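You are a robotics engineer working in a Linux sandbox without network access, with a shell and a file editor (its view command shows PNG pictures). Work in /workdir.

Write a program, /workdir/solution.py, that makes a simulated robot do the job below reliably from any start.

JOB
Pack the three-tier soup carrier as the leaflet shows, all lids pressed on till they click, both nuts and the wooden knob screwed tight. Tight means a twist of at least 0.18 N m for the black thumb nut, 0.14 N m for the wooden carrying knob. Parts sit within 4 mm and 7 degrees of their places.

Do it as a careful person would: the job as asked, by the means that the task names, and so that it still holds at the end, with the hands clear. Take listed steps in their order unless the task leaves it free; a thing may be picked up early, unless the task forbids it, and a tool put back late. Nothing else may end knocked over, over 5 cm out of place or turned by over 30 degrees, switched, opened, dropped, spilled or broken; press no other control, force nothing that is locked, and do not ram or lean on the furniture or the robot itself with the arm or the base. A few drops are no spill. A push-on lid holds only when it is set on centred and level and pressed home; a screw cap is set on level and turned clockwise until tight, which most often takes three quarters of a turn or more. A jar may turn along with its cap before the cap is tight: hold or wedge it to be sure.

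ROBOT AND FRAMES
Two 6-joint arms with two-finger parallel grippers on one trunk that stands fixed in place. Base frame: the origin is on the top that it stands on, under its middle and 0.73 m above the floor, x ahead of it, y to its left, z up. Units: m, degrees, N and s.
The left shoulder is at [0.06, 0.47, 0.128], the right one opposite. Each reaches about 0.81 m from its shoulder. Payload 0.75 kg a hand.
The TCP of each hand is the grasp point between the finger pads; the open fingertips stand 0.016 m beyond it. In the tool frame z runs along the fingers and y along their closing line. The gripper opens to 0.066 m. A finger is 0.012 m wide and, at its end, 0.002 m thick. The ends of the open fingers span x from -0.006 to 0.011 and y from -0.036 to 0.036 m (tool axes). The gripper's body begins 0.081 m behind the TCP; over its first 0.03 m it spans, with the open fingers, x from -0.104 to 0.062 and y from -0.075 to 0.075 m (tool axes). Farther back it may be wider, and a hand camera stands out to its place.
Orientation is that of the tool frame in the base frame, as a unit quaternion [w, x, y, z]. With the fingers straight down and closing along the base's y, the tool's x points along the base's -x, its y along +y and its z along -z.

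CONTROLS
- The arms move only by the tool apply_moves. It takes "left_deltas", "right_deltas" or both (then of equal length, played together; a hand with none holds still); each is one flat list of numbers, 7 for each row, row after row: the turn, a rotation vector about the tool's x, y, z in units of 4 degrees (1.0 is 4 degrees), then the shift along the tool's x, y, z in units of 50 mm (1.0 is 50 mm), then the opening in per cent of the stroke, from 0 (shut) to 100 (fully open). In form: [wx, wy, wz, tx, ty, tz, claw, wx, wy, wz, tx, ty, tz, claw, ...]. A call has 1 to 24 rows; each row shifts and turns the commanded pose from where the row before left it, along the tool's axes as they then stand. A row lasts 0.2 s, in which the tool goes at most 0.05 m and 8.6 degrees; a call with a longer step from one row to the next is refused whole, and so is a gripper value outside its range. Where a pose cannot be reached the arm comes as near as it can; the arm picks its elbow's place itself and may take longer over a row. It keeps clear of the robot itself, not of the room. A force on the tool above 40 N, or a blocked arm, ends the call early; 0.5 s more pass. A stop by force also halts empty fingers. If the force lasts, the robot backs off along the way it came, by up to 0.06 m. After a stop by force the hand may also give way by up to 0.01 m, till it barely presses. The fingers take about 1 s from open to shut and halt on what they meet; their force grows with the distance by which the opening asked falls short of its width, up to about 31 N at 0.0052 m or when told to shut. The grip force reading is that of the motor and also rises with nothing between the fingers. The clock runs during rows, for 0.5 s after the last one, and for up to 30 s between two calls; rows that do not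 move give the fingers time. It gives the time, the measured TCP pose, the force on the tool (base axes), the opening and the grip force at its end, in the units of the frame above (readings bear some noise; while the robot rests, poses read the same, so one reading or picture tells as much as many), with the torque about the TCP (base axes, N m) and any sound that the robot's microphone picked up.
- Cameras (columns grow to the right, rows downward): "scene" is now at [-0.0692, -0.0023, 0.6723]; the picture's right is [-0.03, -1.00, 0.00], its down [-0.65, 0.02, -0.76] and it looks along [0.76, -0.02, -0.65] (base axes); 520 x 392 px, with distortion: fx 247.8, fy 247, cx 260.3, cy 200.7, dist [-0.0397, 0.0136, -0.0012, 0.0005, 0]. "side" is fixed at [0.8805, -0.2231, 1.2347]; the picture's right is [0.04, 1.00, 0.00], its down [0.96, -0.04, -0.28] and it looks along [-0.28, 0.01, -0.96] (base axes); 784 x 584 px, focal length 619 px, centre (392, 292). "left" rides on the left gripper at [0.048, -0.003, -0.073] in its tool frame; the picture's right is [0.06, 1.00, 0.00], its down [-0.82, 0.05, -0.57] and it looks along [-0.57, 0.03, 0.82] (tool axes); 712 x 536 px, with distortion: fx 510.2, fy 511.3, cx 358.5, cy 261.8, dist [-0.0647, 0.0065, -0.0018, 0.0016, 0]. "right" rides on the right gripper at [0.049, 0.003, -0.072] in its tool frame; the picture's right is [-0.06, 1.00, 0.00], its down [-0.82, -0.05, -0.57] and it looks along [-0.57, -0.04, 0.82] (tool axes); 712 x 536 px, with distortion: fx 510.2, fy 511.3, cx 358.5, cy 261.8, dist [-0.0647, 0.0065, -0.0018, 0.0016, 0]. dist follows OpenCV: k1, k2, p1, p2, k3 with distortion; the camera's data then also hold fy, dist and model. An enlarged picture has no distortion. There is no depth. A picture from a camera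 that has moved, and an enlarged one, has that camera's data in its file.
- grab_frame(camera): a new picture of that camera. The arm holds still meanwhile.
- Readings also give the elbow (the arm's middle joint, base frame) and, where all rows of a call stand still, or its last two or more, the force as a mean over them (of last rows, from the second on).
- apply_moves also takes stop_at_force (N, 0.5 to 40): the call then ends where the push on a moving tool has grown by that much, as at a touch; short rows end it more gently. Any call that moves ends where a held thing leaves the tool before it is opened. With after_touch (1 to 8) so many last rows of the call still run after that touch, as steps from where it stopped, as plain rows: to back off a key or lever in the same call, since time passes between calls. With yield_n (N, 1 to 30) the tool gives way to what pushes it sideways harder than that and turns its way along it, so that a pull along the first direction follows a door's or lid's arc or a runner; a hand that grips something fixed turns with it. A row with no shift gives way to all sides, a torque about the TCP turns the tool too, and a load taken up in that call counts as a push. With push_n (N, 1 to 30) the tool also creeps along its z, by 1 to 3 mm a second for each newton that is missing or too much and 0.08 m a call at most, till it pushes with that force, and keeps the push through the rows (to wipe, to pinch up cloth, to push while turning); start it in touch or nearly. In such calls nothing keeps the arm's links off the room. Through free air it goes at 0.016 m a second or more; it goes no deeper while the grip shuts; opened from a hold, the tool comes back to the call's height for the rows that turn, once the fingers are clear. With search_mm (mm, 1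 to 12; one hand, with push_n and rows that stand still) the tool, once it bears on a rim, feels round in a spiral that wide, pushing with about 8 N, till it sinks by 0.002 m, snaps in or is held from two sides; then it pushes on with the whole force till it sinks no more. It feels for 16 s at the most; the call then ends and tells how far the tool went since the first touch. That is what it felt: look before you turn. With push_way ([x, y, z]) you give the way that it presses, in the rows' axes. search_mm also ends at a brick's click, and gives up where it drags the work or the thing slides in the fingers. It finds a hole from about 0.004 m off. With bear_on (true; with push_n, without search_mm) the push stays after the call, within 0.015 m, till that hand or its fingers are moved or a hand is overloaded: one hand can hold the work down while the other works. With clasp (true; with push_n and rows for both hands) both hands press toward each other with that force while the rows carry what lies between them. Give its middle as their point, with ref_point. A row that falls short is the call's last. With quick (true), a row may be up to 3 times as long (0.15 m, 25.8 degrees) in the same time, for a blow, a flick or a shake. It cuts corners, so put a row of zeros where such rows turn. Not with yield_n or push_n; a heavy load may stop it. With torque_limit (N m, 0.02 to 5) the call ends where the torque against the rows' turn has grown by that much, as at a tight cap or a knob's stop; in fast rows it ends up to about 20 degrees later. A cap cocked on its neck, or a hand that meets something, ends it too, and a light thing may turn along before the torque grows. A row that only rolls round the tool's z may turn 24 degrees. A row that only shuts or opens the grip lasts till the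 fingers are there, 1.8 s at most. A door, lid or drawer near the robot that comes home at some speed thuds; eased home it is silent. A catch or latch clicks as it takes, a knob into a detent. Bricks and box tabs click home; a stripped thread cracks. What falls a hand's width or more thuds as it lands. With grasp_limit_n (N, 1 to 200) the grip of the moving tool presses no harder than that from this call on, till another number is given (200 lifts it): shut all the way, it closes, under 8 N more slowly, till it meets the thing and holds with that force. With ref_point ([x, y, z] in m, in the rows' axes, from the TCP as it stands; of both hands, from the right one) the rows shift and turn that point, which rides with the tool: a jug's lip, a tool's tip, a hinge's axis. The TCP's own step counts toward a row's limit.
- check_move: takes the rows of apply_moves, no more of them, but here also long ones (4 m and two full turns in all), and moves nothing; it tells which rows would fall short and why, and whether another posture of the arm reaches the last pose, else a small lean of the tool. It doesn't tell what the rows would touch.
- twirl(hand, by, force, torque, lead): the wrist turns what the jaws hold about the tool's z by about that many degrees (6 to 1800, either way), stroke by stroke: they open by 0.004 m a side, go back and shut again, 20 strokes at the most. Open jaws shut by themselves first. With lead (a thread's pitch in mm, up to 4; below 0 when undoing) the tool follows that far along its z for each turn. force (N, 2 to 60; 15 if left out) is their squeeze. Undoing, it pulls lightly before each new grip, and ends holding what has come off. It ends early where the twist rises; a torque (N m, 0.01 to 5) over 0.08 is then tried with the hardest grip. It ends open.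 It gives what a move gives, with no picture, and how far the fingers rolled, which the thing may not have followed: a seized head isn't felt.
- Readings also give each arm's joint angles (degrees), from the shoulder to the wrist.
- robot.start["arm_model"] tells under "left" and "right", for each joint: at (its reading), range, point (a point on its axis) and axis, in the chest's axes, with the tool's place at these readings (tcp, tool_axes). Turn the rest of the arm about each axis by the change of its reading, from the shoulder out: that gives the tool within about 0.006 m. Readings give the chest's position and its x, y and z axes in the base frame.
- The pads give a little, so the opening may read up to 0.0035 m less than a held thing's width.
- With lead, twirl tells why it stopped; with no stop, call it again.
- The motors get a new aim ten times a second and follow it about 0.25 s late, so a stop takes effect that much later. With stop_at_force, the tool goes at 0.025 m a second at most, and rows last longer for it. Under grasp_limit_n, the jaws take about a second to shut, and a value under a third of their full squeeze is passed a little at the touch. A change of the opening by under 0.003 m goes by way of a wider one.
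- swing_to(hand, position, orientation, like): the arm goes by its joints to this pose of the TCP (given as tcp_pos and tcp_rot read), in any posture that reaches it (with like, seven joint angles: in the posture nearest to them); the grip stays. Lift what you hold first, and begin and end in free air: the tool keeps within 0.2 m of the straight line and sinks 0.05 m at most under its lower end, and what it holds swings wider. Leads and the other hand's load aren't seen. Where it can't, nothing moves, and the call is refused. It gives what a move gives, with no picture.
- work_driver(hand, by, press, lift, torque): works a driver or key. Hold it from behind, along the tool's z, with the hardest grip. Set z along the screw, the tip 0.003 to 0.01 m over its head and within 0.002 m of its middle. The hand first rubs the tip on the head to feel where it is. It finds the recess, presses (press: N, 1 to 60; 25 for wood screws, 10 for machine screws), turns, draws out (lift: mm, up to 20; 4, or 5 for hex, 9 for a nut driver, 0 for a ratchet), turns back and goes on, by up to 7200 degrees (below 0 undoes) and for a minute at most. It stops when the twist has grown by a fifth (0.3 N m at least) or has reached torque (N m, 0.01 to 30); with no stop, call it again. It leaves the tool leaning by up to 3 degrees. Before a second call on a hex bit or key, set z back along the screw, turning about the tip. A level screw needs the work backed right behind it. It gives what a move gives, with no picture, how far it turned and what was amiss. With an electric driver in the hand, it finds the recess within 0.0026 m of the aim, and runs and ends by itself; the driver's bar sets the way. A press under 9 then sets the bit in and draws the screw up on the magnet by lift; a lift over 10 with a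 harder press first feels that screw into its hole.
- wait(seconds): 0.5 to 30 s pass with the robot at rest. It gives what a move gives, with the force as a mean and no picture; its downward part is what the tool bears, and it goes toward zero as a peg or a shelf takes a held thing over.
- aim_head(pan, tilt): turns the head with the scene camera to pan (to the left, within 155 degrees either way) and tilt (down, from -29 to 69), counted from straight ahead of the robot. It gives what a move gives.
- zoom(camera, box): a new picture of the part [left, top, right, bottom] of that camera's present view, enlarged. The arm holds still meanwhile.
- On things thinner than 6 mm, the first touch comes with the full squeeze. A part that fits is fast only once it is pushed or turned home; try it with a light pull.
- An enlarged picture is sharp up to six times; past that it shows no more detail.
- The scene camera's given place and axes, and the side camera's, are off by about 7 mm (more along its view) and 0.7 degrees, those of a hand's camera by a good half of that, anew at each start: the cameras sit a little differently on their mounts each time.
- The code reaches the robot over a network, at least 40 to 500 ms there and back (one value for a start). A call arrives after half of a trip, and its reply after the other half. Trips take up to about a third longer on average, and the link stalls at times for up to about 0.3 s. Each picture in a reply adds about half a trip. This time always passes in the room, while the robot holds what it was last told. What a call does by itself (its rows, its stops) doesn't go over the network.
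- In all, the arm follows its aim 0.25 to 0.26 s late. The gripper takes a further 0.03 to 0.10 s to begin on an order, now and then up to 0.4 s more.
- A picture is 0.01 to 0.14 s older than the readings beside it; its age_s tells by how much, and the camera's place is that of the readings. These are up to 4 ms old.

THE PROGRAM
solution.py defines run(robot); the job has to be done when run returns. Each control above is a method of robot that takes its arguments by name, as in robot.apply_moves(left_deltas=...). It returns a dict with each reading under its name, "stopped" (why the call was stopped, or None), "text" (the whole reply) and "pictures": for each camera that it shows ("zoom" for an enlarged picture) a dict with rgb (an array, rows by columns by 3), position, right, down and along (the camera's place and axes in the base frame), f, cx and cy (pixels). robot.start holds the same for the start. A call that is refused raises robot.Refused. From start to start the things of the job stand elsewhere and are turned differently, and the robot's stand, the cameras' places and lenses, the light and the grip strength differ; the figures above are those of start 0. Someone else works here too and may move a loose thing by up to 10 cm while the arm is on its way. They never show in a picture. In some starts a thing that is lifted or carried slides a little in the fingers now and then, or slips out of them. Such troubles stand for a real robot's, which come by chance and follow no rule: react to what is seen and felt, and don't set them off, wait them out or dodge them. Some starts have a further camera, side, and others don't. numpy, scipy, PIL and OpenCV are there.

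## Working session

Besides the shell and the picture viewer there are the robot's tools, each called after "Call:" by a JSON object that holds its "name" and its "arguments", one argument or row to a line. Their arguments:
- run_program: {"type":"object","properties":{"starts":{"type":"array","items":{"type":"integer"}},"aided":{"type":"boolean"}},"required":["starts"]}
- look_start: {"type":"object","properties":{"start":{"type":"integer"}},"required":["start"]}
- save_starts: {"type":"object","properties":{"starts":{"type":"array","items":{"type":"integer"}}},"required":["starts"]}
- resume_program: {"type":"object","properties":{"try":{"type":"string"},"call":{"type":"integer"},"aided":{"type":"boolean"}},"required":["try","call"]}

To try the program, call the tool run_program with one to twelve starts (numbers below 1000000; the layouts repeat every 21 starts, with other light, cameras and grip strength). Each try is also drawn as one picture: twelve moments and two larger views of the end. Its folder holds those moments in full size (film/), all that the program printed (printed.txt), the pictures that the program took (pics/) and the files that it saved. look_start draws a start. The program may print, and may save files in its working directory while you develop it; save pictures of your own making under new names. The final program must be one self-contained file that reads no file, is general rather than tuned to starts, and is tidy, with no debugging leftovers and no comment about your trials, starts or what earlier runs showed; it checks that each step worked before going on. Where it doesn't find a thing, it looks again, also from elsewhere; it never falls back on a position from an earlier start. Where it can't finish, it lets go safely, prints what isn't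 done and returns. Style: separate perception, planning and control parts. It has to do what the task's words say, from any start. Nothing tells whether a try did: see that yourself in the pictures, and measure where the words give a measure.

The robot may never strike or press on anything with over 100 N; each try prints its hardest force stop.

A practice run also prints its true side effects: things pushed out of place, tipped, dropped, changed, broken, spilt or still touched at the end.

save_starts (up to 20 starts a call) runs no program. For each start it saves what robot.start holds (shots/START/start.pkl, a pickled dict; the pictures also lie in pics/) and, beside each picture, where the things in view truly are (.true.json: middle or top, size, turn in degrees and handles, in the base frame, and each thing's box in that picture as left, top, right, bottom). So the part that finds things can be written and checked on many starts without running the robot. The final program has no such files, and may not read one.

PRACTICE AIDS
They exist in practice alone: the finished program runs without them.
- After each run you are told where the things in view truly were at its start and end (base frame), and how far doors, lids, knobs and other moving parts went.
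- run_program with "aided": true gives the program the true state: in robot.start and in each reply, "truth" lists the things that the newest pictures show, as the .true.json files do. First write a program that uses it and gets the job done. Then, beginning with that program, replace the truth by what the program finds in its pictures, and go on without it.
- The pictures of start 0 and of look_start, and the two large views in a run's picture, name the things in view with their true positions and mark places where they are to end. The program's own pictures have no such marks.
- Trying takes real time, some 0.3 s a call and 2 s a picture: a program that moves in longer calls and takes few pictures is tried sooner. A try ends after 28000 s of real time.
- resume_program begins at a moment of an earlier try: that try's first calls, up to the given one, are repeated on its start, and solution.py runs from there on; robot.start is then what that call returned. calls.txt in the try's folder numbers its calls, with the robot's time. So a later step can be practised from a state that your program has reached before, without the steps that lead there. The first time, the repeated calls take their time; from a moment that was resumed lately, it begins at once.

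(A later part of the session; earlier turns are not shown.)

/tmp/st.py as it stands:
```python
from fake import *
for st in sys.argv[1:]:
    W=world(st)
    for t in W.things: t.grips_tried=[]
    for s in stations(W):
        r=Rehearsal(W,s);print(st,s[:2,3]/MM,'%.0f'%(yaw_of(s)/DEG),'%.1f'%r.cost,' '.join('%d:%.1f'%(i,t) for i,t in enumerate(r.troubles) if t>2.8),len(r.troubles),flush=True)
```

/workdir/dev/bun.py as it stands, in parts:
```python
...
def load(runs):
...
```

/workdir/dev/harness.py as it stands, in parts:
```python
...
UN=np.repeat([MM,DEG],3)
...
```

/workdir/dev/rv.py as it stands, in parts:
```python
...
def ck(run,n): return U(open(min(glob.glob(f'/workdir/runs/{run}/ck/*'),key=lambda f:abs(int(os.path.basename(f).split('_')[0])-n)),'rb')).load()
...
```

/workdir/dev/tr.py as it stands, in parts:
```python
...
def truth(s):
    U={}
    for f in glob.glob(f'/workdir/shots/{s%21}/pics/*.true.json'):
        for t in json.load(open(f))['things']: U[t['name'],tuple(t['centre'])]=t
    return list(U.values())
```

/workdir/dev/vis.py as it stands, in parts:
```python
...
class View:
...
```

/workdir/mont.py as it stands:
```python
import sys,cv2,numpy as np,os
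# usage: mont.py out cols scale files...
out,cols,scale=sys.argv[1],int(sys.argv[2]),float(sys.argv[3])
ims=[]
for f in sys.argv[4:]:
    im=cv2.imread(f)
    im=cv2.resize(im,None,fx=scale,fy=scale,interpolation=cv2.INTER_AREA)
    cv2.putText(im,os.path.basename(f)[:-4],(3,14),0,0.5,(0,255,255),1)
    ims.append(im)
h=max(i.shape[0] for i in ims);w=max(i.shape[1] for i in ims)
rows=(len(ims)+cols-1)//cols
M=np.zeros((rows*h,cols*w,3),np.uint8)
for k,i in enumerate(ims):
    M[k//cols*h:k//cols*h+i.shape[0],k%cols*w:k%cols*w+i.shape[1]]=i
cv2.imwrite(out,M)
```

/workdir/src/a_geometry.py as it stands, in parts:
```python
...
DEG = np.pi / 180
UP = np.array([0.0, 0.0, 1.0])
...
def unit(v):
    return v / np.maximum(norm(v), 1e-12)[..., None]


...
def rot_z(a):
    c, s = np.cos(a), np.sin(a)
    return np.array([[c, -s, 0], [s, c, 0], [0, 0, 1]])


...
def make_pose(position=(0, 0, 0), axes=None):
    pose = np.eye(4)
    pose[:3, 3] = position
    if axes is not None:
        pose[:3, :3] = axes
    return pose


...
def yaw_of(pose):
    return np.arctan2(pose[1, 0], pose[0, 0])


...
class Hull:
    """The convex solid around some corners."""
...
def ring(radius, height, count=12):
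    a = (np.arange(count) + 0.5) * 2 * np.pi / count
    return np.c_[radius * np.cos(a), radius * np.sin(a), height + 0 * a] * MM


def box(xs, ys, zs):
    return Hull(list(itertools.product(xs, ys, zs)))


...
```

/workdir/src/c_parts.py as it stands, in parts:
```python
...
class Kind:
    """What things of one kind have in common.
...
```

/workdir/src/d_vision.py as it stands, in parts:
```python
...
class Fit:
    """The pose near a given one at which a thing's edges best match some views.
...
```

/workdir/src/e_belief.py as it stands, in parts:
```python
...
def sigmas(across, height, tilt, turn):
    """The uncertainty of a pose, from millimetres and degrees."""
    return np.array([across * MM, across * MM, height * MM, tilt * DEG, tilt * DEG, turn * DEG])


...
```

View /tmp/m.png

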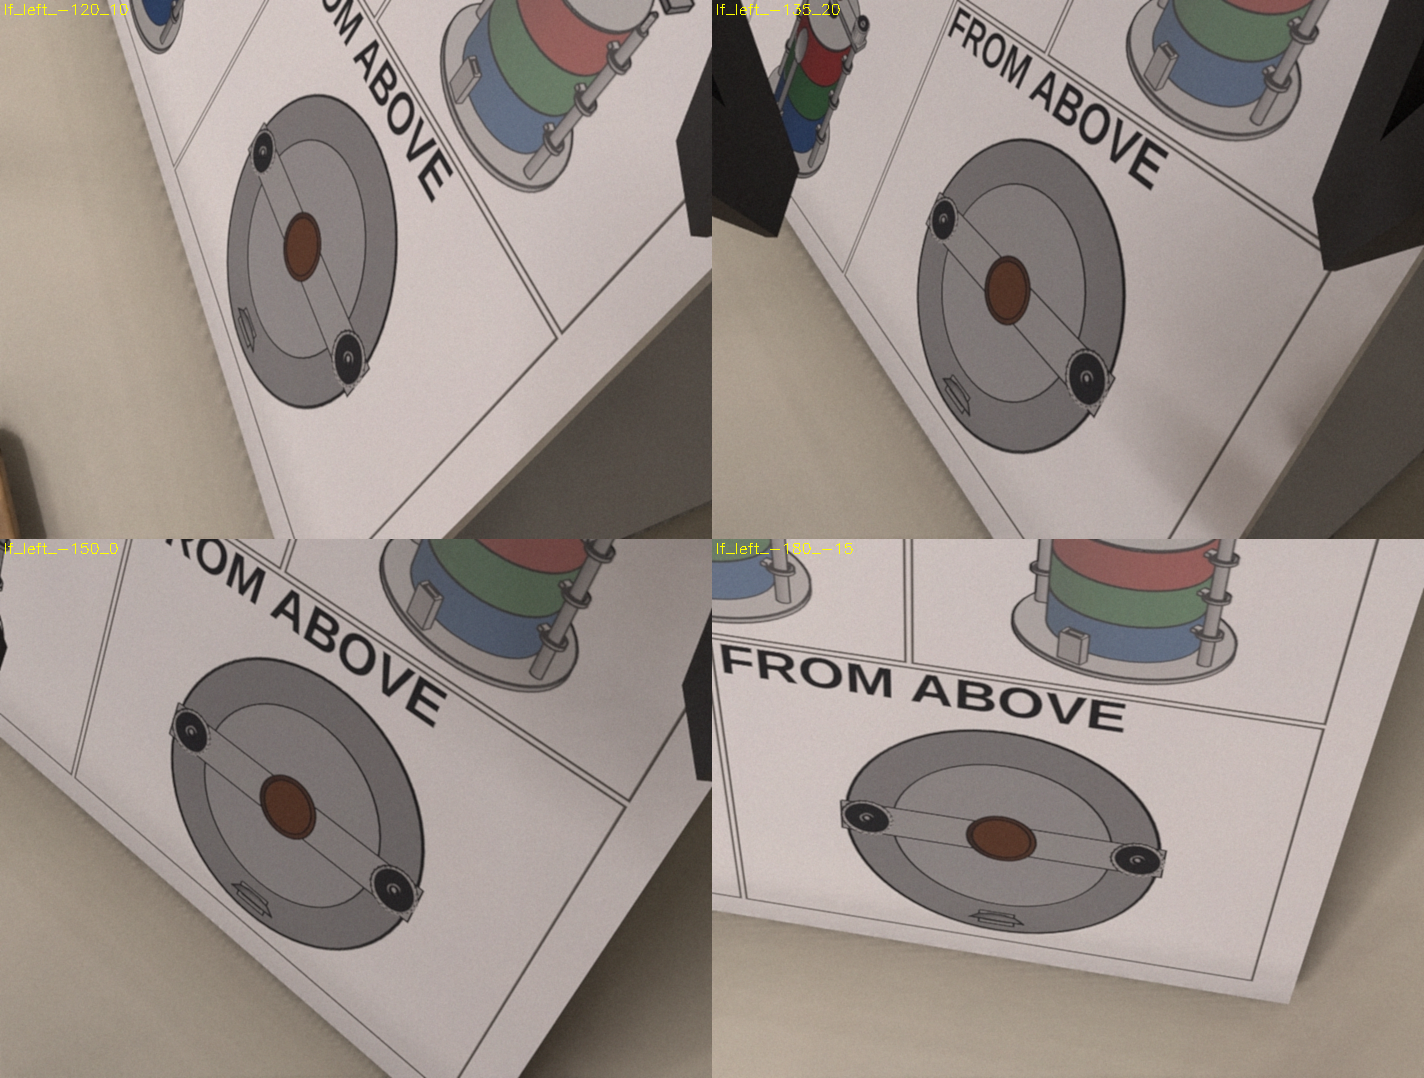

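```bash
cd /workdir; cat dev/tr.py dev/st.py; cat fk; cat dev/ed.py; cat > /tmp/a.py <<'E'
from tr import *
for s in range(21):
    t=truth(s)
    print(s,[x for x in (t if isinstance(t,list) else t.items()) if 'frame' in str(x) or 'spoon' in str(x)])
E
./py /tmp/a.py; nproc; free -g
```

```text
import json,glob
def truth(s):
    U={}
    for f in glob.glob(f'/workdir/shots/{s%21}/pics/*.true.json'):
        for t in json.load(open(f))['things']: U[t['name'],tuple(t['centre'])]=t
    return list(U.values())
import os;os.environ['OMP_NUM_THREADS']=os.environ['OPENBLAS_NUM_THREADS']='1'
import sys,pickle,time,glob,importlib;sys.path.insert(0,'/workdir/src');sys.path.insert(0,'/workdir/dev')
from h_grips import *
import c_parts
np.set_printoptions(precision=2,suppress=True,linewidth=200);cv2.setNumThreads(1)
class U(pickle.Unpickler):
    def persistent_load(s,k): return getattr(c_parts,k)
def world(s): return U(open(sorted(glob.glob(f'/workdir/runs/*_start{s}/world.pkl'))[-1],'rb')).load()
#!/bin/bash
# fk starts...: noisy dry runs on two cores
cd /workdir; echo "$@" | tr ' ' '\n' | xargs -P2 -n1 ./py dev/fake.py > /tmp/fk.txt 2>&1; cut -c1-230 /tmp/fk.txt | head -${N:-36}
def sub(f,a,b):
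    import glob
    f=glob.glob(f'/workdir/src/{f}*.py')[0] if len(f)==1 else f
    s=open(f).read();assert s.count(a)==1,(f,s.count(a),a);open(f,'w').write(s.replace(a,b))
def redef(f,name,new):
    """replace a def/class (name or Class.method) by new text"""
    import glob,ast
    f=glob.glob(f'/workdir/src/{f}*.py')[0];s=open(f).read();n=ast.parse(s)
    for part in name.split('.'): n=[x for x in n.body if getattr(x,'name',0)==part][0]
    L=s.split('\n');a=min([n.lineno]+[d.lineno for d in n.decorator_list])-1
    L[a:n.end_lineno+(0 if new else 1)]=new.strip('\n').split('\n') if new else [];open(f,'w').write('\n'.join(L))
0 [{'name': 'carrier frame', 'centre': [0.51, -0.05, 0.093], 'size': [0.172, 0.172, 0.187], 'yaw': 90.0, 'tilt': 0, 'foot_top_z': [0.0, 0.187], 'box': [56, 180, 278, 547]}, {'name': 'carrier spoon', 'centre': [0.544, 0.217, 0.083], 'size': [0.032, 0.006, 0.147], 'yaw': 90.0, 'tilt': 2, 'foot_top_z': [0.009, 0.156], 'box': [516, 376, 598, 545]}]
1 [{'name': 'carrier frame', 'centre': [0.457, -0.067, 0.093], 'size': [0.172, 0.172, 0.187], 'yaw': 88.0, 'tilt': 0, 'foot_top_z': [0.0, 0.187], 'box': [-13, 68, 215, 298]}, {'name': 'carrier spoon', 'centre': [0.491, 0.18, 0.083], 'size': [0.032, 0.006, 0.147], 'yaw': 90.0, 'tilt': 2, 'foot_top_z': [0.009, 0.156], 'box': [441, 289, 510, 441]}]
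2 [{'name': 'carrier frame', 'centre': [0.42, -0.007, 0.093], 'size': [0.172, 0.172, 0.187], 'yaw': -165.0, 'tilt': 0, 'foot_top_z': [0.0, 0.187], 'box': [-13, 23, 190, 290]}, {'name': 'carrier spoon', 'centre': [0.492, 0.23, 0.083], 'size': [0.032, 0.006, 0.147], 'yaw': 90.0, 'tilt': 2, 'foot_top_z': [0.009, 0.156], 'box': [414, 306, 489, 461]}]
3 [{'name': 'carrier frame', 'centre': [0.51, -0.05, 0.093], 'size': [0.172, 0.172, 0.187], 'yaw': 90.0, 'tilt': 0, 'foot_top_z': [0.0, 0.187], 'box': [123, 192, 256, 478]}, {'name': 'carrier spoon', 'centre': [0.541, 0.19, 0.083], 'size': [0.032, 0.006, 0.147], 'yaw': 91.0, 'tilt': 2, 'foot_top_z': [0.009, 0.156], 'box': [424, 341, 476, 460]}]
4 [{'name': 'carrier frame', 'centre': [0.531, -0.065, 0.093], 'size': [0.172, 0.172, 0.187], 'yaw': -84.0, 'tilt': 0, 'foot_top_z': [0.0, 0.187], 'box': [-12, 152, 199, 457]}, {'name': 'carrier spoon', 'centre': [0.491, 0.18, 0.083], 'size': [0.032, 0.006, 0.147], 'yaw': 90.0, 'tilt': 2, 'foot_top_z': [0.009, 0.156], 'box': [393, 267, 448, 387]}]
5 [{'name': 'carrier frame', 'centre': [0.472, -0.006, 0.093], 'size': [0.172, 0.172, 0.187], 'yaw': 88.0, 'tilt': 0, 'foot_top_z': [0.0, 0.187], 'box': [-9, 120, 254, 519]}, {'name': 'carrier spoon', 'centre': [0.492, 0.23, 0.083], 'size': [0.032, 0.006, 0.147], 'yaw': 90.0, 'tilt': 2, 'foot_top_z': [0.009, 0.156], 'box': [466, 310, 550, 469]}]
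6 [{'name': 'carrier frame', 'centre': [0.415, -0.015, 0.093], 'size': [0.172, 0.172, 0.187], 'yaw': -4.0, 'tilt': 0, 'foot_top_z': [0.0, 0.187], 'box': [-13, 44, 214, 279]}, {'name': 'carrier spoon', 'centre': [0.485, 0.251, 0.083], 'size': [0.032, 0.006, 0.147], 'yaw': 91.0, 'tilt': 2, 'foot_top_z': [0.009, 0.156], 'box': [446, 304, 514, 429]}]
7 [{'name': 'carrier frame', 'centre': [0.516, -0.037, 0.093], 'size': [0.172, 0.172, 0.187], 'yaw': 96.0, 'tilt': 0, 'foot_top_z': [0.0, 0.187], 'box': [-12, 178, 267, 478]}, {'name': 'carrier spoon', 'centre': [0.541, 0.18, 0.083], 'size': [0.032, 0.006, 0.147], 'yaw': 90.0, 'tilt': 2, 'foot_top_z': [0.009, 0.156], 'box': [409, 358, 462, 487]}]
8 [{'name': 'carrier frame', 'centre': [0.51, -0.05, 0.093], 'size': [0.172, 0.172, 0.187], 'yaw': 90.0, 'tilt': 0, 'foot_top_z': [0.0, 0.187], 'box': [27, 186, 240, 509]}, {'name': 'carrier spoon', 'centre': [0.541, 0.18, 0.083], 'size': [0.032, 0.006, 0.147], 'yaw': 90.0, 'tilt': 2, 'foot_top_z': [0.009, 0.156], 'box': [404, 353, 457, 492]}]
9 [{'name': 'carrier frame', 'centre': [0.52, 0.012, 0.093], 'size': [0.172, 0.172, 0.187], 'yaw': 90.0, 'tilt': 0, 'foot_top_z': [0.0, 0.187], 'box': [63, 170, 303, 539]}, {'name': 'carrier spoon', 'centre': [0.541, 0.23, 0.083], 'size': [0.032, 0.006, 0.147], 'yaw': 90.0, 'tilt': 2, 'foot_top_z': [0.009, 0.156], 'box': [472, 349, 549, 501]}]
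10 [{'name': 'carrier frame', 'centre': [0.519, -0.05, 0.093], 'size': [0.172, 0.172, 0.187], 'yaw': -5.0, 'tilt': 0, 'foot_top_z': [0.0, 0.187], 'box': [-12, 136, 256, 547]}, {'name': 'carrier spoon', 'centre': [0.541, 0.18, 0.083], 'size': [0.032, 0.006, 0.147], 'yaw': 90.0, 'tilt': 2, 'foot_top_z': [0.009, 0.156], 'box': [440, 305, 512, 444]}]
11 [{'name': 'carrier frame', 'centre': [0.51, 0.05, 0.093], 'size': [0.172, 0.172, 0.187], 'yaw': 90.0, 'tilt': 0, 'foot_top_z': [0.0, 0.187], 'box': [120, 184, 287, 446]}, {'name': 'carrier spoon', 'centre': [0.541, 0.28, 0.083], 'size': [0.032, 0.006, 0.147], 'yaw': 90.0, 'tilt': 2, 'foot_top_z': [0.009, 0.156], 'box': [432, 349, 476, 458]}]
12 [{'name': 'carrier frame', 'centre': [0.548, -0.064, 0.093], 'size': [0.172, 0.172, 0.187], 'yaw': 90.0, 'tilt': 0, 'foot_top_z': [0.0, 0.187], 'box': [-13, 269, 232, 546]}, {'name': 'carrier spoon', 'centre': [0.545, 0.19, 0.083], 'size': [0.032, 0.006, 0.147], 'yaw': 90.0, 'tilt': 2, 'foot_top_z': [0.009, 0.156], 'box': [445, 376, 511, 533]}]
13 [{'name': 'carrier frame', 'centre': [0.411, -0.037, 0.093], 'size': [0.172, 0.172, 0.187], 'yaw': -92.0, 'tilt': 0, 'foot_top_z': [0.0, 0.187], 'box': [-13, 38, 230, 291]}, {'name': 'carrier spoon', 'centre': [0.491, 0.18, 0.083], 'size': [0.032, 0.006, 0.147], 'yaw': 90.0, 'tilt': 2, 'foot_top_z': [0.009, 0.156], 'box': [412, 299, 474, 437]}]
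14 [{'name': 'carrier frame', 'centre': [0.46, 0.05, 0.093], 'size': [0.172, 0.172, 0.187], 'yaw': 90.0, 'tilt': 0, 'foot_top_z': [0.0, 0.187], 'box': [-13, 97, 193, 297]}, {'name': 'carrier spoon', 'centre': [0.492, 0.28, 0.083], 'size': [0.032, 0.006, 0.147], 'yaw': 90.0, 'tilt': 2, 'foot_top_z': [0.009, 0.156], 'box': [358, 284, 415, 409]}]
15 [{'name': 'carrier frame', 'centre': [0.468, -0.04, 0.093], 'size': [0.172, 0.172, 0.187], 'yaw': 92.0, 'tilt': 0, 'foot_top_z': [0.0, 0.187], 'box': [-11, 126, 234, 505]}, {'name': 'carrier spoon', 'centre': [0.491, 0.18, 0.083], 'size': [0.032, 0.006, 0.147], 'yaw': 90.0, 'tilt': 2, 'foot_top_z': [0.009, 0.156], 'box': [425, 306, 497, 463]}]
16 [{'name': 'carrier frame', 'centre': [0.413, -0.012, 0.093], 'size': [0.172, 0.172, 0.187], 'yaw': 92.0, 'tilt': 0, 'foot_top_z': [0.0, 0.187], 'box': [-12, 13, 176, 179]}, {'name': 'carrier spoon', 'centre': [0.496, 0.233, 0.083], 'size': [0.032, 0.006, 0.147], 'yaw': 90.0, 'tilt': 2, 'foot_top_z': [0.009, 0.156], 'box': [388, 243, 444, 356]}]
17 [{'name': 'carrier frame', 'centre': [0.46, 0.05, 0.093], 'size': [0.172, 0.172, 0.187], 'yaw': 90.0, 'tilt': 0, 'foot_top_z': [0.0, 0.187], 'box': [-12, 158, 286, 425]}, {'name': 'carrier spoon', 'centre': [0.485, 0.296, 0.083], 'size': [0.032, 0.006, 0.147], 'yaw': 92.0, 'tilt': 2, 'foot_top_z': [0.009, 0.156], 'box': [470, 298, 533, 406]}]
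18 [{'name': 'carrier frame', 'centre': [0.46, 0.0, 0.093], 'size': [0.172, 0.172, 0.187], 'yaw': 90.0, 'tilt': 0, 'foot_top_z': [0.0, 0.187], 'box': [-13, 47, 200, 261]}, {'name': 'carrier spoon', 'centre': [0.491, 0.23, 0.083], 'size': [0.032, 0.006, 0.147], 'yaw': 90.0, 'tilt': 2, 'foot_top_z': [0.009, 0.156], 'box': [403, 274, 474, 427]}]
19 [{'name': 'carrier frame', 'centre': [0.46, 0.0, 0.093], 'size': [0.172, 0.172, 0.187], 'yaw': 90.0, 'tilt': 0, 'foot_top_z': [0.0, 0.187], 'box': [37, 106, 253, 394]}, {'name': 'carrier spoon', 'centre': [0.492, 0.23, 0.083], 'size': [0.032, 0.006, 0.147], 'yaw': 90.0, 'tilt': 2, 'foot_top_z': [0.009, 0.156], 'box': [423, 287, 475, 399]}]
20 [{'name': 'carrier frame', 'centre': [0.542, 0.004, 0.093], 'size': [0.172, 0.172, 0.187], 'yaw': -77.0, 'tilt': 0, 'foot_top_z': [0.0, 0.187], 'box': [-12, 172, 196, 449]}, {'name': 'carrier spoon', 'centre': [0.542, 0.23, 0.083], 'size': [0.032, 0.006, 0.147], 'yaw': 90.0, 'tilt': 2, 'foot_top_z': [0.009, 0.156], 'box': [378, 339, 444, 504]}]
2
               total        used        free      shared  buff/cache   available
Mem:               3           0           3           0           0           3
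Swap:              0           0           0
```

```bash
cd /workdir; grep -n "class Fit" -A135 src/d_vision.py; grep -n "\.period" src/*.py; sed -n 278,310p src/h_grips.py
```

```text
269:class Fit:
270-    """The pose near a given one at which a thing's edges best match some views.
271-
272-    quality tells how much of the visible outline lies on edges, seen how much of it is visible.
273-    """
274-
275-    def __init__(self, views, kind, pose, prior, things, finest=FINEST_GRAIN):
276-        self.quality = self.seen = self.surprise = 0.0
277-        middle = apply(pose, kind.shape.middle)
278-        self.kind, self.things = kind, {view: in_the_way(view, things, middle, kind.shape.radius + 0.02) for view in views}
279-        self.change, spread = rough_shift(views[0], kind, pose, prior, self.things[views[0]])
280-        stiffness = np.linalg.inv(prior)
281-        scatter = SCATTER @ np.linalg.cholesky(spread).T
282-        doubt = np.sqrt(np.trace(spread[:3, :3]) / 3) + np.sqrt(np.trace(spread[3:5, 3:5]) / 4) * kind.shape.radius
283-        finest = max(finest, kind.shape.radius / 300)
284-        for grain, reach, spacing, steps, widths in (
285-                (max(min(doubt / 3, kind.shape.radius / 25, 1.2 * MM), finest), 9, 5, scatter, (3, 2.4, 1.9, 1.5, 1.2, 1, 1)),
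286-                (finest, 4, 4, scatter[:1], (1.6, 1.2, 1.0, 0.85, 0.7, 0.7))):
287-            self.pose = changed(pose, self.change)
288-            self.patches = [patch for view in views if (patch := patch_around(view, kind, self.pose, 2 * MM, grain))]
289-            edges = self.measure(reach, spacing)
290-            if len(edges[0]) < 10:
291-                self.quality = self.seen = 0.0
292-                return
293-            step, self.information, self.quality = descend(edges, stiffness, self.change, steps, widths)
294-            self.change = self.change + step
295-        if kind is NUT and unit(views[0].eye - middle) @ pose[:3, 2] > 0.95:
296-            # Seen along its axis, only the crests of a knurled rim lie on the outline.
297-            self.quality = min(1.5 * self.quality, max(self.quality, 0.6))
298-        self.pose = changed(pose, self.change)
299-        self.surprise = np.sqrt(self.change @ stiffness @ self.change)
300-
301-    @property
302-    def good(self):
303-        return self.quality > GOOD_FIT and self.seen > 0.15 and self.surprise < 5
304-
305-    @property
306-    def passable(self):
307-        """A faint outline will do, if most of it is seen and it lies about where it was expected."""
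308-        needed = FAINT_FIT + 0.2 * max(1 - self.seen, 0) + 0.012 * norm(self.change[:3]) / MM
309-        return self.good or self.quality > needed and self.seen > 0.3 and self.surprise < 3.2
310-
311-    @property
312-    def absent(self):
313-        return self.quality < GOOD_FIT / 2 and self.seen > 0.6
314-
315-    def weaken(self, prior, noise):
316-        """Makes the result what it would be if the measurement had this further noise."""
317-        stiffness, kept = np.linalg.inv(prior), np.linalg.inv(np.eye(6) + self.information @ noise)
318-        pull, self.information = kept @ (self.information + stiffness) @ self.change, kept @ self.information
319-        self.change = np.linalg.solve(self.information + stiffness, pull)
320-
321-    def measure(self, reach, spacing):
322-        """For each outline point, how it moves across its edge with the pose, and the edges near it."""
323-        rows, self.seen = [(np.zeros((0, 6)), np.zeros((0, 4)), np.zeros((0, 4)))], 0.0
324-        for patch in self.patches:
325-            points, pixels, normals, share = patch.outline(self.kind.shape, self.pose, self.things[patch.view], spacing)
326-            if len(points):
327-                pull = np.c_[normals * patch.f, -np.sum(normals * (pixels - patch.centre), 1)]
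328-                pull = pull @ patch.pose[:3, :3].T / patch.depth(points)[:, None]
329-                rows.append((np.c_[pull, np.cross(points - self.pose[:3, 3], pull)], *patch.peaks(pixels, normals, reach)))
330-                self.seen += share
331-        return [np.vstack(column) for column in zip(*rows)]
332-
333-    def colour(self):
334-        """How well the thing's colours agree with the views at the fitted pose."""
335-        return np.mean([patch.sweep_colours(self.kind, self.pose, self.things[patch.view], 0)[0, 0]
336-                        for patch in self.patches] or [0.0])
337-
338-
339-def align(view, things):
340-    """The camera pose, turned by up to some degrees, at which the things best match the view."""
341-    patch = view.whole(0.35)
342-    best = (0.0, view.pose)
343-    for roll in np.arange(-8, 8.1, 1.0) * DEG:
344-        patch.pose = view.pose @ make_pose(axes=rot_z(roll))
345-        pixels, normals = (np.vstack(column) for column in zip(
346-            *(patch.outline(shape, pose, [], 4)[1:3] for shape, pose in things)))
347-        if len(pixels) > 40:
348-            score, shift = top_shift(patch.sweep_edges(pixels, normals, int(0.2 * patch.f)))
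349-            middle = pixels.mean(0)
350-            turn = np.cross(unit(patch.ray(middle + shift)), unit(patch.ray(middle)))
351-            best = max(best, (score, changed(patch.pose, np.r_[0, 0, 0, turn])), key=rank)
352-    return best
353-
354-
355-def best_turn(view, kind, pose):
356-    """The pose, turned about its own axis, at which a thing with a round body best matches the view."""
357-    patch = view.whole(view.depth(pose[:3, 3]) / view.f / (1.5 * MM))
358-    return max((pose @ make_pose(axes=rot_z(turn)) for turn in np.arange(0, kind.period, 5 * DEG)),
359-               key=lambda turned: patch.sweep_edges(*patch.outline(kind.shape, turned, None, 4)[1:3], 8).max())
360-
361-
362-def best_stand(view, pose, things):
363-    """The pose, shifted and turned on the table, at which the things that stand on it best match the view."""
364-    patch, best = view.whole(view.depth(pose[:3, 3]) / view.f / (2 * MM)), (0.0, pose)
365-    for turn in np.arange(-60, 61, 4) * DEG:
366-        turned = pose @ make_pose(axes=rot_z(turn))
367-        solids = [(shape, turned @ inverse(pose) @ place) for shape, place in things]
368-        outlines = (patch.outline(*solid, [other for other in solids if other is not solid], 2)[:3] for solid in solids)
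369-        points, pixels, normals = map(np.vstack, zip(*outlines))
370-        if len(points) > 40:
371-            middle = points.mean(0)
372-            score, shift = top_shift(patch.sweep_edges(pixels, normals, int(0.1 * patch.f / patch.depth(middle))))
373-            there = patch.at_height(patch.project(middle) + shift, middle[2])
374-            best = max(best, (score, shifted(turned, there - middle)), key=rank)
375-    return best[1]
src/c_parts.py:23:        self.name, self.count, self.period, self.foot = name, count, period, foot * MM
src/c_parts.py:46:        return [rot_z(turn) for turn in ([0] if self.foot else np.arange(0, self.period, 0.009 / self.radius))]
src/d_vision.py:358:    return max((pose @ make_pose(axes=rot_z(turn)) for turn in np.arange(0, kind.period, 5 * DEG)),
src/f_world.py:221:                if kind.foot and kind.period:
src/h_grips.py:90:    if kind.period:
src/h_grips.py:91:        turns = np.arange(0, 2 * np.pi - 0.01, kind.period)
src/h_grips.py:100:    return pose @ make_pose(axes=rot_z(turn - wrap(turn, kind.period) if kind.period else turn))
src/h_grips.py:233:    stances = [rot_z(turn) for turn in np.arange(0, kind.period or 1, 60 * DEG) if kind is not SPOON]
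src/k_skills.py:20:    reach = ROD_X * MM if thing.kind.period and thing.kind is not SPOON else 0
    cost = min(first_stop(world, thing).costs.min(), 50)
    for other in sorted(world.known(), key=lambda other: norm(other.middle - thing.middle))[1:] if cost > 7 else ():
        if other.kind in SMALL_KINDS and not other.parent and norm(other.middle - thing.middle) < 0.16:
            cleared = copy.deepcopy(world)
            cleared.things[world.things.index(other)].lose()
            eased = first_stop(cleared, cleared.things[world.things.index(thing)]).costs.min()
            if eased + first_stop(world, other).costs.min() + 3 < cost:
                return other
    return None


def plan_end(world, arm, thing, poses, grip, spread):
    """The best end at one of the poses, as things stand now."""
    room = Room(world, arm, thing)
    return best_end(room, poses, grip, spread, free_rise(room, thing.kind, poses[0]))


def plan_leave(world, move):
    """The end at which the held thing comes to its move's goal, as it now lies in the hand."""
    thing, grip = move.thing, move.grip._replace(tool=inverse(move.thing.relative))
    poses = likenesses(thing.kind, move.goal, 0 if move.last else grip.slouch)
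    end = plan_end(world, move.arm, thing, poses, grip, SPREAD_TO_LEAVE)
    if end is not NO_END:
        return end
    if np.any(np.abs(difference(grip.tool, move.grip.tool)) > sigmas(5, 5, 8, 8) * (2 if thing.kind is SPOON else 1)):
        raise Unable(f"the {thing.name} lies askew in the hand")
    return move.leave._replace(tool=move.leave.tool @ inverse(move.grip.tool) @ grip.tool)


def plan_rest(world, arm, thing, grip):
    """The best end at which a held thing can be put down."""
    grip = grip._replace(tool=inverse(thing.relative))
    return min([NO_END, *(plan_end(world, arm, thing, likenesses(thing.kind, pose, grip.slouch), grip, SPREAD_TO_LEAVE)
```

```bash
cd /workdir; cat dev/rv.py; grep -n "class Thing" -A62 src/e_belief.py; grep -n "class View" -A22 src/d_vision.py; grep -n "^def patch_around" -A16 src/d_vision.py; grep -n "class Hull" -A30 src/a_geometry.py
```

```text
"""rebuild views of a run from ov/ numbers"""
import sys;sys.path.insert(0,'/workdir/dev')
from harness import *
import json
from scipy.optimize import minimize
def ck(run,n): return U(open(min(glob.glob(f'/workdir/runs/{run}/ck/*'),key=lambda f:abs(int(os.path.basename(f).split('_')[0])-n)),'rb')).load()
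_c={}
def view(run,job,n,cam):
    W=job.world;ov=cv2.resize(cv2.imread(f'/workdir/runs/{run}/ov/{n}.jpg'),(64,48),interpolation=cv2.INTER_AREA).astype(float)
    if run not in _c: _c[run]={f:cv2.resize(cv2.imread(f),(64,48),interpolation=cv2.INTER_AREA).astype(float) for f in sorted(glob.glob(f'/workdir/runs/{run}/pics/*.png'))}
    e={f:np.abs(i-ov)[12:36,16:48].mean() for f,i in _c[run].items()};f=max(f for f in e if e[f]<min(e.values())+.15)
    p=json.load(open(f[:-3]+'json'));p['rgb']=cv2.imread(f)[...,::-1];c=W.cameras[cam];a=c.parent
    if a: W.filter.move(a,a.chain.joints(read_camera_pose(p)@inverse(c.read_mount)),FULL_OPENING)
    v=View(p,c,{});W.enter(v);return v
def edge_score(v,shape,pose,things=(),grain=.25*MM):
    k=Kind.__new__(Kind);k.surface=NUT.surface*shape.radius/NUT.shape.radius*1.1
    p=v.__dict__.setdefault('pp',None) or patch_around(v,k,pose,4*MM,grain);v.pp=p
    pts,px,nr,_=p.outline(shape,pose,list(things),2);o,w=p.peaks(px,nr,3)
    return np.sqrt((w*np.exp(-.5*(o/.8)**2)).max(1)).mean()
49:class Thing(Placed):
50-    """One thing of a kind. guise is what it looks like in a grip, home the pose on its parent that it can no longer leave."""
51-
52-    seated, guise, home, last_spot = False, None, None, None
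53-
54-    def __init__(self, kind):
55-        super().__init__()
56-        self.kind, self.name, self.grips_tried = kind, kind.name, []
57-
58-    @property
59-    def found(self):
60-        return self.relative is not None and (not isinstance(self.parent, Thing) or self.parent.found)
61-
62-    @property
63-    def middle(self):
64-        return apply(self.pose, self.kind.shape.middle)
65-
66-    @property
67-    def toppled(self):
68-        return tilt_of(self.pose) > 45 * DEG
69-
70-    def lose(self):
71-        self.last_spot = self.middle * [1, 1, 0]
72-        self.relative, self.parent, self.home, self.seated = None, None, None, False
73-
74-    def rides_on(self, other):
75-        return self is other or self.parent is other or isinstance(self.parent, Thing) and self.parent.rides_on(other)
76-
77-
78-class Camera(Placed):
79-    def __init__(self, name, relative, parent=None):
80-        super().__init__(relative, parent)
81-        self.name, self.read_mount, self.table_colour = name, relative, None
82-        self.first_sigmas = sigmas(5, 5, 0.4, 0.4) if parent else sigmas(9, 9, 0.7, 0.7)
83-        self.sums = 0.01 * np.eye(6, 7)
84-
85-    def tool_at(self, given, last_read):
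86-        """The pose that the tool reads at the time of a picture, from the camera's pose as given with that.
87-
88-        The given place is off by one shift along the tool's axes and one along the base's.
89-        Both are fitted to the tool's positions as last read before each picture.
90-        """
91-        tool = given @ inverse(self.read_mount)
92-        slopes = np.c_[tool[:3, :3], np.eye(3)]
93-        self.sums += slopes.T @ np.c_[slopes, last_read - tool[:3, 3]]
94-        return shifted(tool, slopes @ np.linalg.solve(self.sums[:, :6], self.sums[:, 6]))
95-
96-
97-class ArmModel:
98-    """Where a hand truly is, given the joint readings q.
99-
100-    The unknowns are the joints' offsets, their give under load, the base's
101-    pose, and a remainder that drifts as the arm moves.
102-    """
103-
104-    drift_sigmas = sigmas(0.2, 0.2, 0.04, 0.04)
105-    first_sigmas = np.r_[np.array([1, 0.5, 0.5, 3, 3, 3]) * DEG, np.array([0, 0.05, 0.1, 0.3, 0.3, 0]) * DEG,
106-                         sigmas(7, 4, 0.4, 0.1), drift_sigmas]
107-
108-    def __init__(self, chain, q):
109-        self.chain, self.q, self.opening, self.load = chain, q, FULL_OPENING, None
110-        self.errors = np.zeros(len(self.first_sigmas))
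111-        self.correct(self.errors)
58:class View(Pinhole):
59-    """A picture, with the arms' joints and openings at its time."""
60-
61-    def __init__(self, picture, camera, postures):
62-        self.camera, self.postures = camera, postures
63-        self.f, self.centre = picture["f"], np.array([picture["cx"], picture["cy"]]) - 0.5
64-        self.rgb = np.asarray(picture["rgb"], np.uint8)
65-        if np.any(picture.get("dist", 0)):
66-            lens, plain = (np.array([[self.f, 0, self.centre[0]], [0, fy, self.centre[1]], [0, 0, 1]])
67-                           for fy in (picture.get("fy", self.f), self.f))
68-            maps = cv2.initUndistortRectifyMap(lens, np.array(picture["dist"]), None, plain, self.size, cv2.CV_32FC1)
69-            self.rgb = cv2.remap(self.rgb, *maps, cv2.INTER_CUBIC, borderMode=cv2.BORDER_REPLICATE)
70-        self.pose = read_camera_pose(picture)
71-        self.robot = []
72-
73-    def whole(self, scale, known=()):
74-        """The whole picture as a patch of about that scale, without the edges of the robot and of known things."""
75-        patch = whole_patch(self, min(round(2 * np.log2(scale)), 0), tuple(known))
76-        patch.pose = self.pose
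77-        return patch
78-
79-    @functools.cached_property
80-    def past_robot(self):
218:def patch_around(view, kind, pose, border, grain):
219-    """The patch that shows a thing with a border, at about grain a pixel; None if it is out of view."""
220-    points = apply(pose, kind.surface[::3])
221-    points = points[view.shows(points)]
222-    if len(points) < 8:
223-        return None
224-    pixel = np.median(view.depth(points)) / view.f
225-    scale = min(pixel / grain, 1.0)
226-    return Patch(view, *view.bounds(points, border / pixel + 10 / scale), scale)
227-
228-
229-def top_shift(scores):
230-    """The best score of a sweep and its shift."""
231-    row, column = np.unravel_index(scores.argmax(), scores.shape)
232-    return scores[row, column], np.array([column, row]) - len(scores) // 2
233-
234-
206:class Hull:
207-    """The convex solid around some corners."""
208-
209-    def __init__(self, corners):
210-        self.corners = np.array(corners, float) * MM
211-        self.low, self.high = self.corners.min(0), self.corners.max(0)
212-        hull = ConvexHull(self.corners)
213-        self.planes = np.unique(hull.equations.round(7), axis=0)
214-        ends, faces = [], []
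215-        for i, (triangle, neighbours) in enumerate(zip(hull.simplices, hull.neighbors)):
216-            for k, j in enumerate(neighbours):
217-                if i < j and hull.equations[i, :3] @ hull.equations[j, :3] < 0.99999:
218-                    ends.append(self.corners[np.delete(triangle, k)])
219-                    faces.append(hull.equations[[i, j]])
220-        self.ends, self.faces = np.array(ends), np.array(faces)
221-        self.sharp = np.sum(self.faces[:, 0, :3] * self.faces[:, 1, :3], 1) < 0.75
222-
223-    def edges(self, eye, step):
224-        seen = (self.faces @ np.r_[eye, 1] > 0).sum(1)
225-        for a, b in self.ends[(seen == 1) | (seen == 2) & self.sharp]:
226-            points = along_line(a, b, step)
227-            yield points, np.tile(unit(b - a), (len(points), 1))
228-
229-    def surface(self, fine, coarse):
230-        cells = grid(self.low, self.high, coarse)
231-        heights = cells @ self.planes[:, :3].T + self.planes[:, 3]
232-        faces = cells - heights.max(1)[:, None] * self.planes[heights.argmax(1), :3]
233-        faces = faces[(np.abs(heights.max(1)) < 0.7 * coarse) & (self.distance(faces) < 1e-6)]
234-        return np.vstack([self.corners, faces, *(along_line(a, b, fine) for a, b in self.ends)])
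235-
236-    def hides(self, eye, points, margin=0.0):
```

```bash
cd /workdir; grep -n -E "TRIAL|MOVE spoon|gate|UNABLE|SEAT spoon|INHAND|see .* spoon" runs/043_start139/log.txt | awk '/TRIAL/{n++} n>=3' | head -40 | cut -c1-170
```

```text
(no output)
```

```bash
cd /workdir; grep -E "TRIAL|MOVE spoon|gate|UNABLE|SEAT spoon|INHAND|see .* spoon" runs/043_start139/log.txt | awk '/MOVE spoon/{n++} n==2' | head -34 | cut -c1-150; cat > /tmp/a.py <<'E'
from rv import *
def dish(prof): return Hull([(r*x*16,y,125+r*z*22.3) for x,z,_ in ring(1000,0,24) for r,y in prof])
def mk(prof): return Kind('spoon',1,[box((-5.9,5.9),(-1.5,1.5),(60,103.3)),dish(prof)],{})
profs=[((1,-1.5),(0.75,1.9),(0.4,3.8),(0.15,4.4)),((1,-1.5),(0.75,2.3),(0.4,4.1),(0.15,4.6)),((1,-1.5),(1,-1.1),(0.75,2.3),(0.3,4.3)),((1,-1.3),(0.75,2.4),(0.28,4.5))]
ims=[]
for run in ('044_start0','044_start13'):
    pose,vs=pickle.load(open(f'/workdir/runs/{run}/spv.pkl','rb'))
    if yaw_of(pose)<0: pose=pose@make_pose(axes=rot_z(np.pi))
    W=ck(run,0).world
    for side,turn,lean,rgb,vp,f,c in vs:
        v=View.__new__(View);v.camera=W.cameras[side];v.postures={};v.f=f;v.centre=c;v.rgb=rgb;v.pose=vp;v.robot=[]
        out=[]
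        for pr in profs:
            k=mk(pr);fs=[Fit([v],k,pose@make_pose(axes=rot_z(t)),np.diag(sigmas(2,1,1.5,5)**2),[]) for t in (0,np.pi)]
            out.append('%.2f/%.2f'%(fs[0].quality,fs[1].quality))
        print(run,side,turn,lean,'off %.0f'%(np.arcsin(unit(pose[:3,3]+UP*.125-v.eye)@pose[:3,1])/DEG),*out,fs[0].change/UN)
E
./py /tmp/a.py
```

```text
124 302s MOVE spoon left pitch 38 at [-3.3 0.0 137.9] cost 1.2/3.8 [463.9 -68.1 8.7] tilt 1 -> [460.8 -69.9 20.1] SEAT
126 305s     see left spoon ok q0.62 v0.78 s2.5 [-0.2 2.1 1.5 0.5 -0.8 -1.0] +3 pot q0.50 v1.00 s1 pot q0.44 v0.75 s2
134 319s     see left spoon BAD q0.00 v0.00 s0.0 [0.0 0.0 0.0 0.0 0.0 0.0] +1
135 319s     see scene spoon ok q0.85 v1.00 s1.0 [7.7 -0.2 -7.2 0.8 1.5 5.0] +3
136 319s     see right spoon ok q0.79 v0.44 s0.7 [-1.7 -3.5 1.2 -1.8 1.0 -5.4] +3
138 323s     see left spoon BAD q0.00 v0.00 s0.0 [0.0 0.0 0.0 0.0 0.0 0.0] +1
139 323s     see scene spoon ok q0.86 v1.00 s0.9 [5.7 -0.6 -8.2 0.4 2.1 5.1] +3
140 323s     see right spoon ok q0.75 v0.41 s0.9 [-1.5 -1.8 0.7 -1.0 0.9 -6.5] +3
143 332s     see left spoon BAD q0.00 v0.00 s0.0 [0.0 0.0 0.0 0.0 0.0 0.0] +1
144 332s     see scene spoon ok q0.87 v0.95 s1.0 [7.5 -0.9 -9.5 0.1 1.8 4.3] +2
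145 332s     see right spoon ok q0.79 v1.00 s1.6 [-1.5 -0.9 1.0 0.5 -1.6 -1.9] +3
148 341s     see left spoon BAD q0.00 v0.00 s0.0 [0.0 0.0 0.0 0.0 0.0 0.0] +1
149 341s     see scene spoon ok q0.86 v0.96 s0.6 [4.3 -0.5 -5.8 0.1 1.5 4.8] +3
150 341s     see right spoon ok q0.79 v1.00 s1.4 [-0.0 -0.4 0.4 1.2 0.1 -4.8] +3
158 351s     see left spoon BAD q0.00 v0.00 s0.0 [0.0 0.0 0.0 0.0 0.0 0.0] +2
159 351s     see scene spoon ok q0.87 v0.87 s0.8 [5.4 -0.7 -7.2 0.3 1.5 4.4] +3
160 351s     see right spoon ok q0.78 v0.91 s0.6 [-0.3 -2.0 0.2 -1.3 0.3 -4.3] +3
160 351s   gate True [-0.4 0.8 -6.3 0.4 0.4 0.0]
169 365s     see left spoon BAD q0.08 v0.77 s2.8 [-3.3 -1.1 0.1 0.7 -2.5 1.8] +3 pot q0.48 v1.00 s1 pot q0.44 v0.71 s3
170 365s     see scene spoon BAD q0.03 v0.72 s0.7 [0.4 0.4 -0.7 0.5 -0.8 0.4] +5
171 365s     see right spoon BAD q0.10 v0.73 s2.0 [-0.7 0.8 -2.5 0.9 0.1 0.3] +3
172 365s     see left spoon BAD q0.07 v0.70 s1.2 [-4.2 -1.1 2.2 0.2 -5.5 0.7] +3 pot q0.49 v1.00 s1 pot q0.41 v0.72 s2
173 365s     see scene spoon BAD q0.15 v0.50 s3.5 [-7.1 11.4 -3.0 -8.1 -14.6 1.0] +5
174 365s     see right spoon BAD q0.17 v0.21 s4.5 [-24.5 -3.1 -3.3 2.6 -7.7 -9.6] +3
174 365s UNABLE the spoon is not where it was ['insert', 'leave', 'inspect', 'check_standing']
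176 365s     see left frame ok q0.68 v0.36 s0.6 [-0.4 -0.1 -0.0 -0.1 0.0 0.2] +2 spoon q0.06 v0.76 s1
177 365s     see scene frame ok q0.70 v0.82 s1.0 [0.2 0.0 -0.0 -0.0 0.0 -0.1] +1 spoon q0.15 v0.57 s3
182 388s     see right spoon BAD q0.07 v0.91 s2.7 [1.5 12.3 -0.2 0.1 1.8 -13.9] +4
183 388s     see scene spoon BAD q0.14 v0.42 s2.7 [-3.1 14.4 -1.3 -9.5 0.0 2.9] +3
184 388s     see left spoon BAD q0.09 v0.95 s3.5 [-8.9 -1.6 2.8 1.0 -20.5 0.8] +4
185 388s     see right spoon BAD q0.05 v0.91 s1.6 [1.3 12.3 -1.3 0.0 2.4 -10.6] +4
186 388s     see scene spoon BAD q0.10 v0.44 s1.7 [-0.5 11.2 -0.4 -6.9 -8.6 -7.3] +3
187 388s     see left spoon BAD q0.12 v0.95 s2.9 [-21.2 -5.8 5.0 7.7 -14.7 -6.6] +4
044_start0 left 0 55 off -83 0.65/0.68 0.64/0.68 0.66/0.69 0.64/0.67 [-1.8 -0.3 -1.2 -0.1 -1.1  1.9]
044_start0 left -45 55 off -49 0.60/0.48 0.61/0.49 0.63/0.54 0.60/0.51 [ 1.3 -1.6 -0.9 -1.2 -1.3  0.5]
044_start0 left -90 55 off -5 0.48/0.35 0.51/0.37 0.46/0.32 0.47/0.30 [ 0.5 -0.4  0.5  0.4 -0.8 -0.5]
044_start0 left -90 40 off -4 0.58/0.38 0.57/0.35 0.52/0.36 0.56/0.38 [ 0.1 -0.0  0.5  0.1 -0.7  0.5]
044_start0 right 45 55 off -43 0.62/0.49 0.63/0.49 0.65/0.54 0.62/0.47 [ 0.6  0.6  0.4  1.4 -1.9 -0.0]
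044_start13 left 0 55 off -82 0.74/0.75 0.73/0.75 0.75/0.77 0.73/0.76 [-1.0  0.0  0.4  0.1 -1.0  0.2]
044_start13 left -45 55 off -45 0.60/0.48 0.62/0.48 0.62/0.53 0.59/0.50 [ 1.6 -1.1  0.3 -1.3 -1.7  1.0]
044_start13 left -90 55 off -2 0.66/0.43 0.65/0.43 0.61/0.41 0.64/0.46 [-0.1 -0.6 -0.2  0.8 -0.6 -2.7]
044_start13 left -90 40 off -1 0.69/0.40 0.67/0.39 0.64/0.41 0.63/0.48 [-0.3  1.5  1.8 -1.3 -0.3  0.2]
044_start13 right 45 55 off -45 0.61/0.47 0.61/0.47 0.65/0.52 0.62/0.48 [ 1.6  0.9  0.1  1.1 -1.5 -0.4]
044_start13 right 90 55 off -1 0.69/0.44 0.66/0.43 0.62/0.44 0.64/0.41 [ 0.5  1.0  0.8 -1.3 -0.6  2.3]
044_start13 right 90 40 off -1 0.68/0.30 0.66/0.32 0.62/0.45 0.65/0.37 [ 0.4  0.5 -0.3 -0.4 -0.6  2.4]
```

```bash
cd /workdir; python mont.py /tmp/m.png 2 1 runs/043_start139/ov/{145,150,159,160}.jpg
```

```text
(no output)
```

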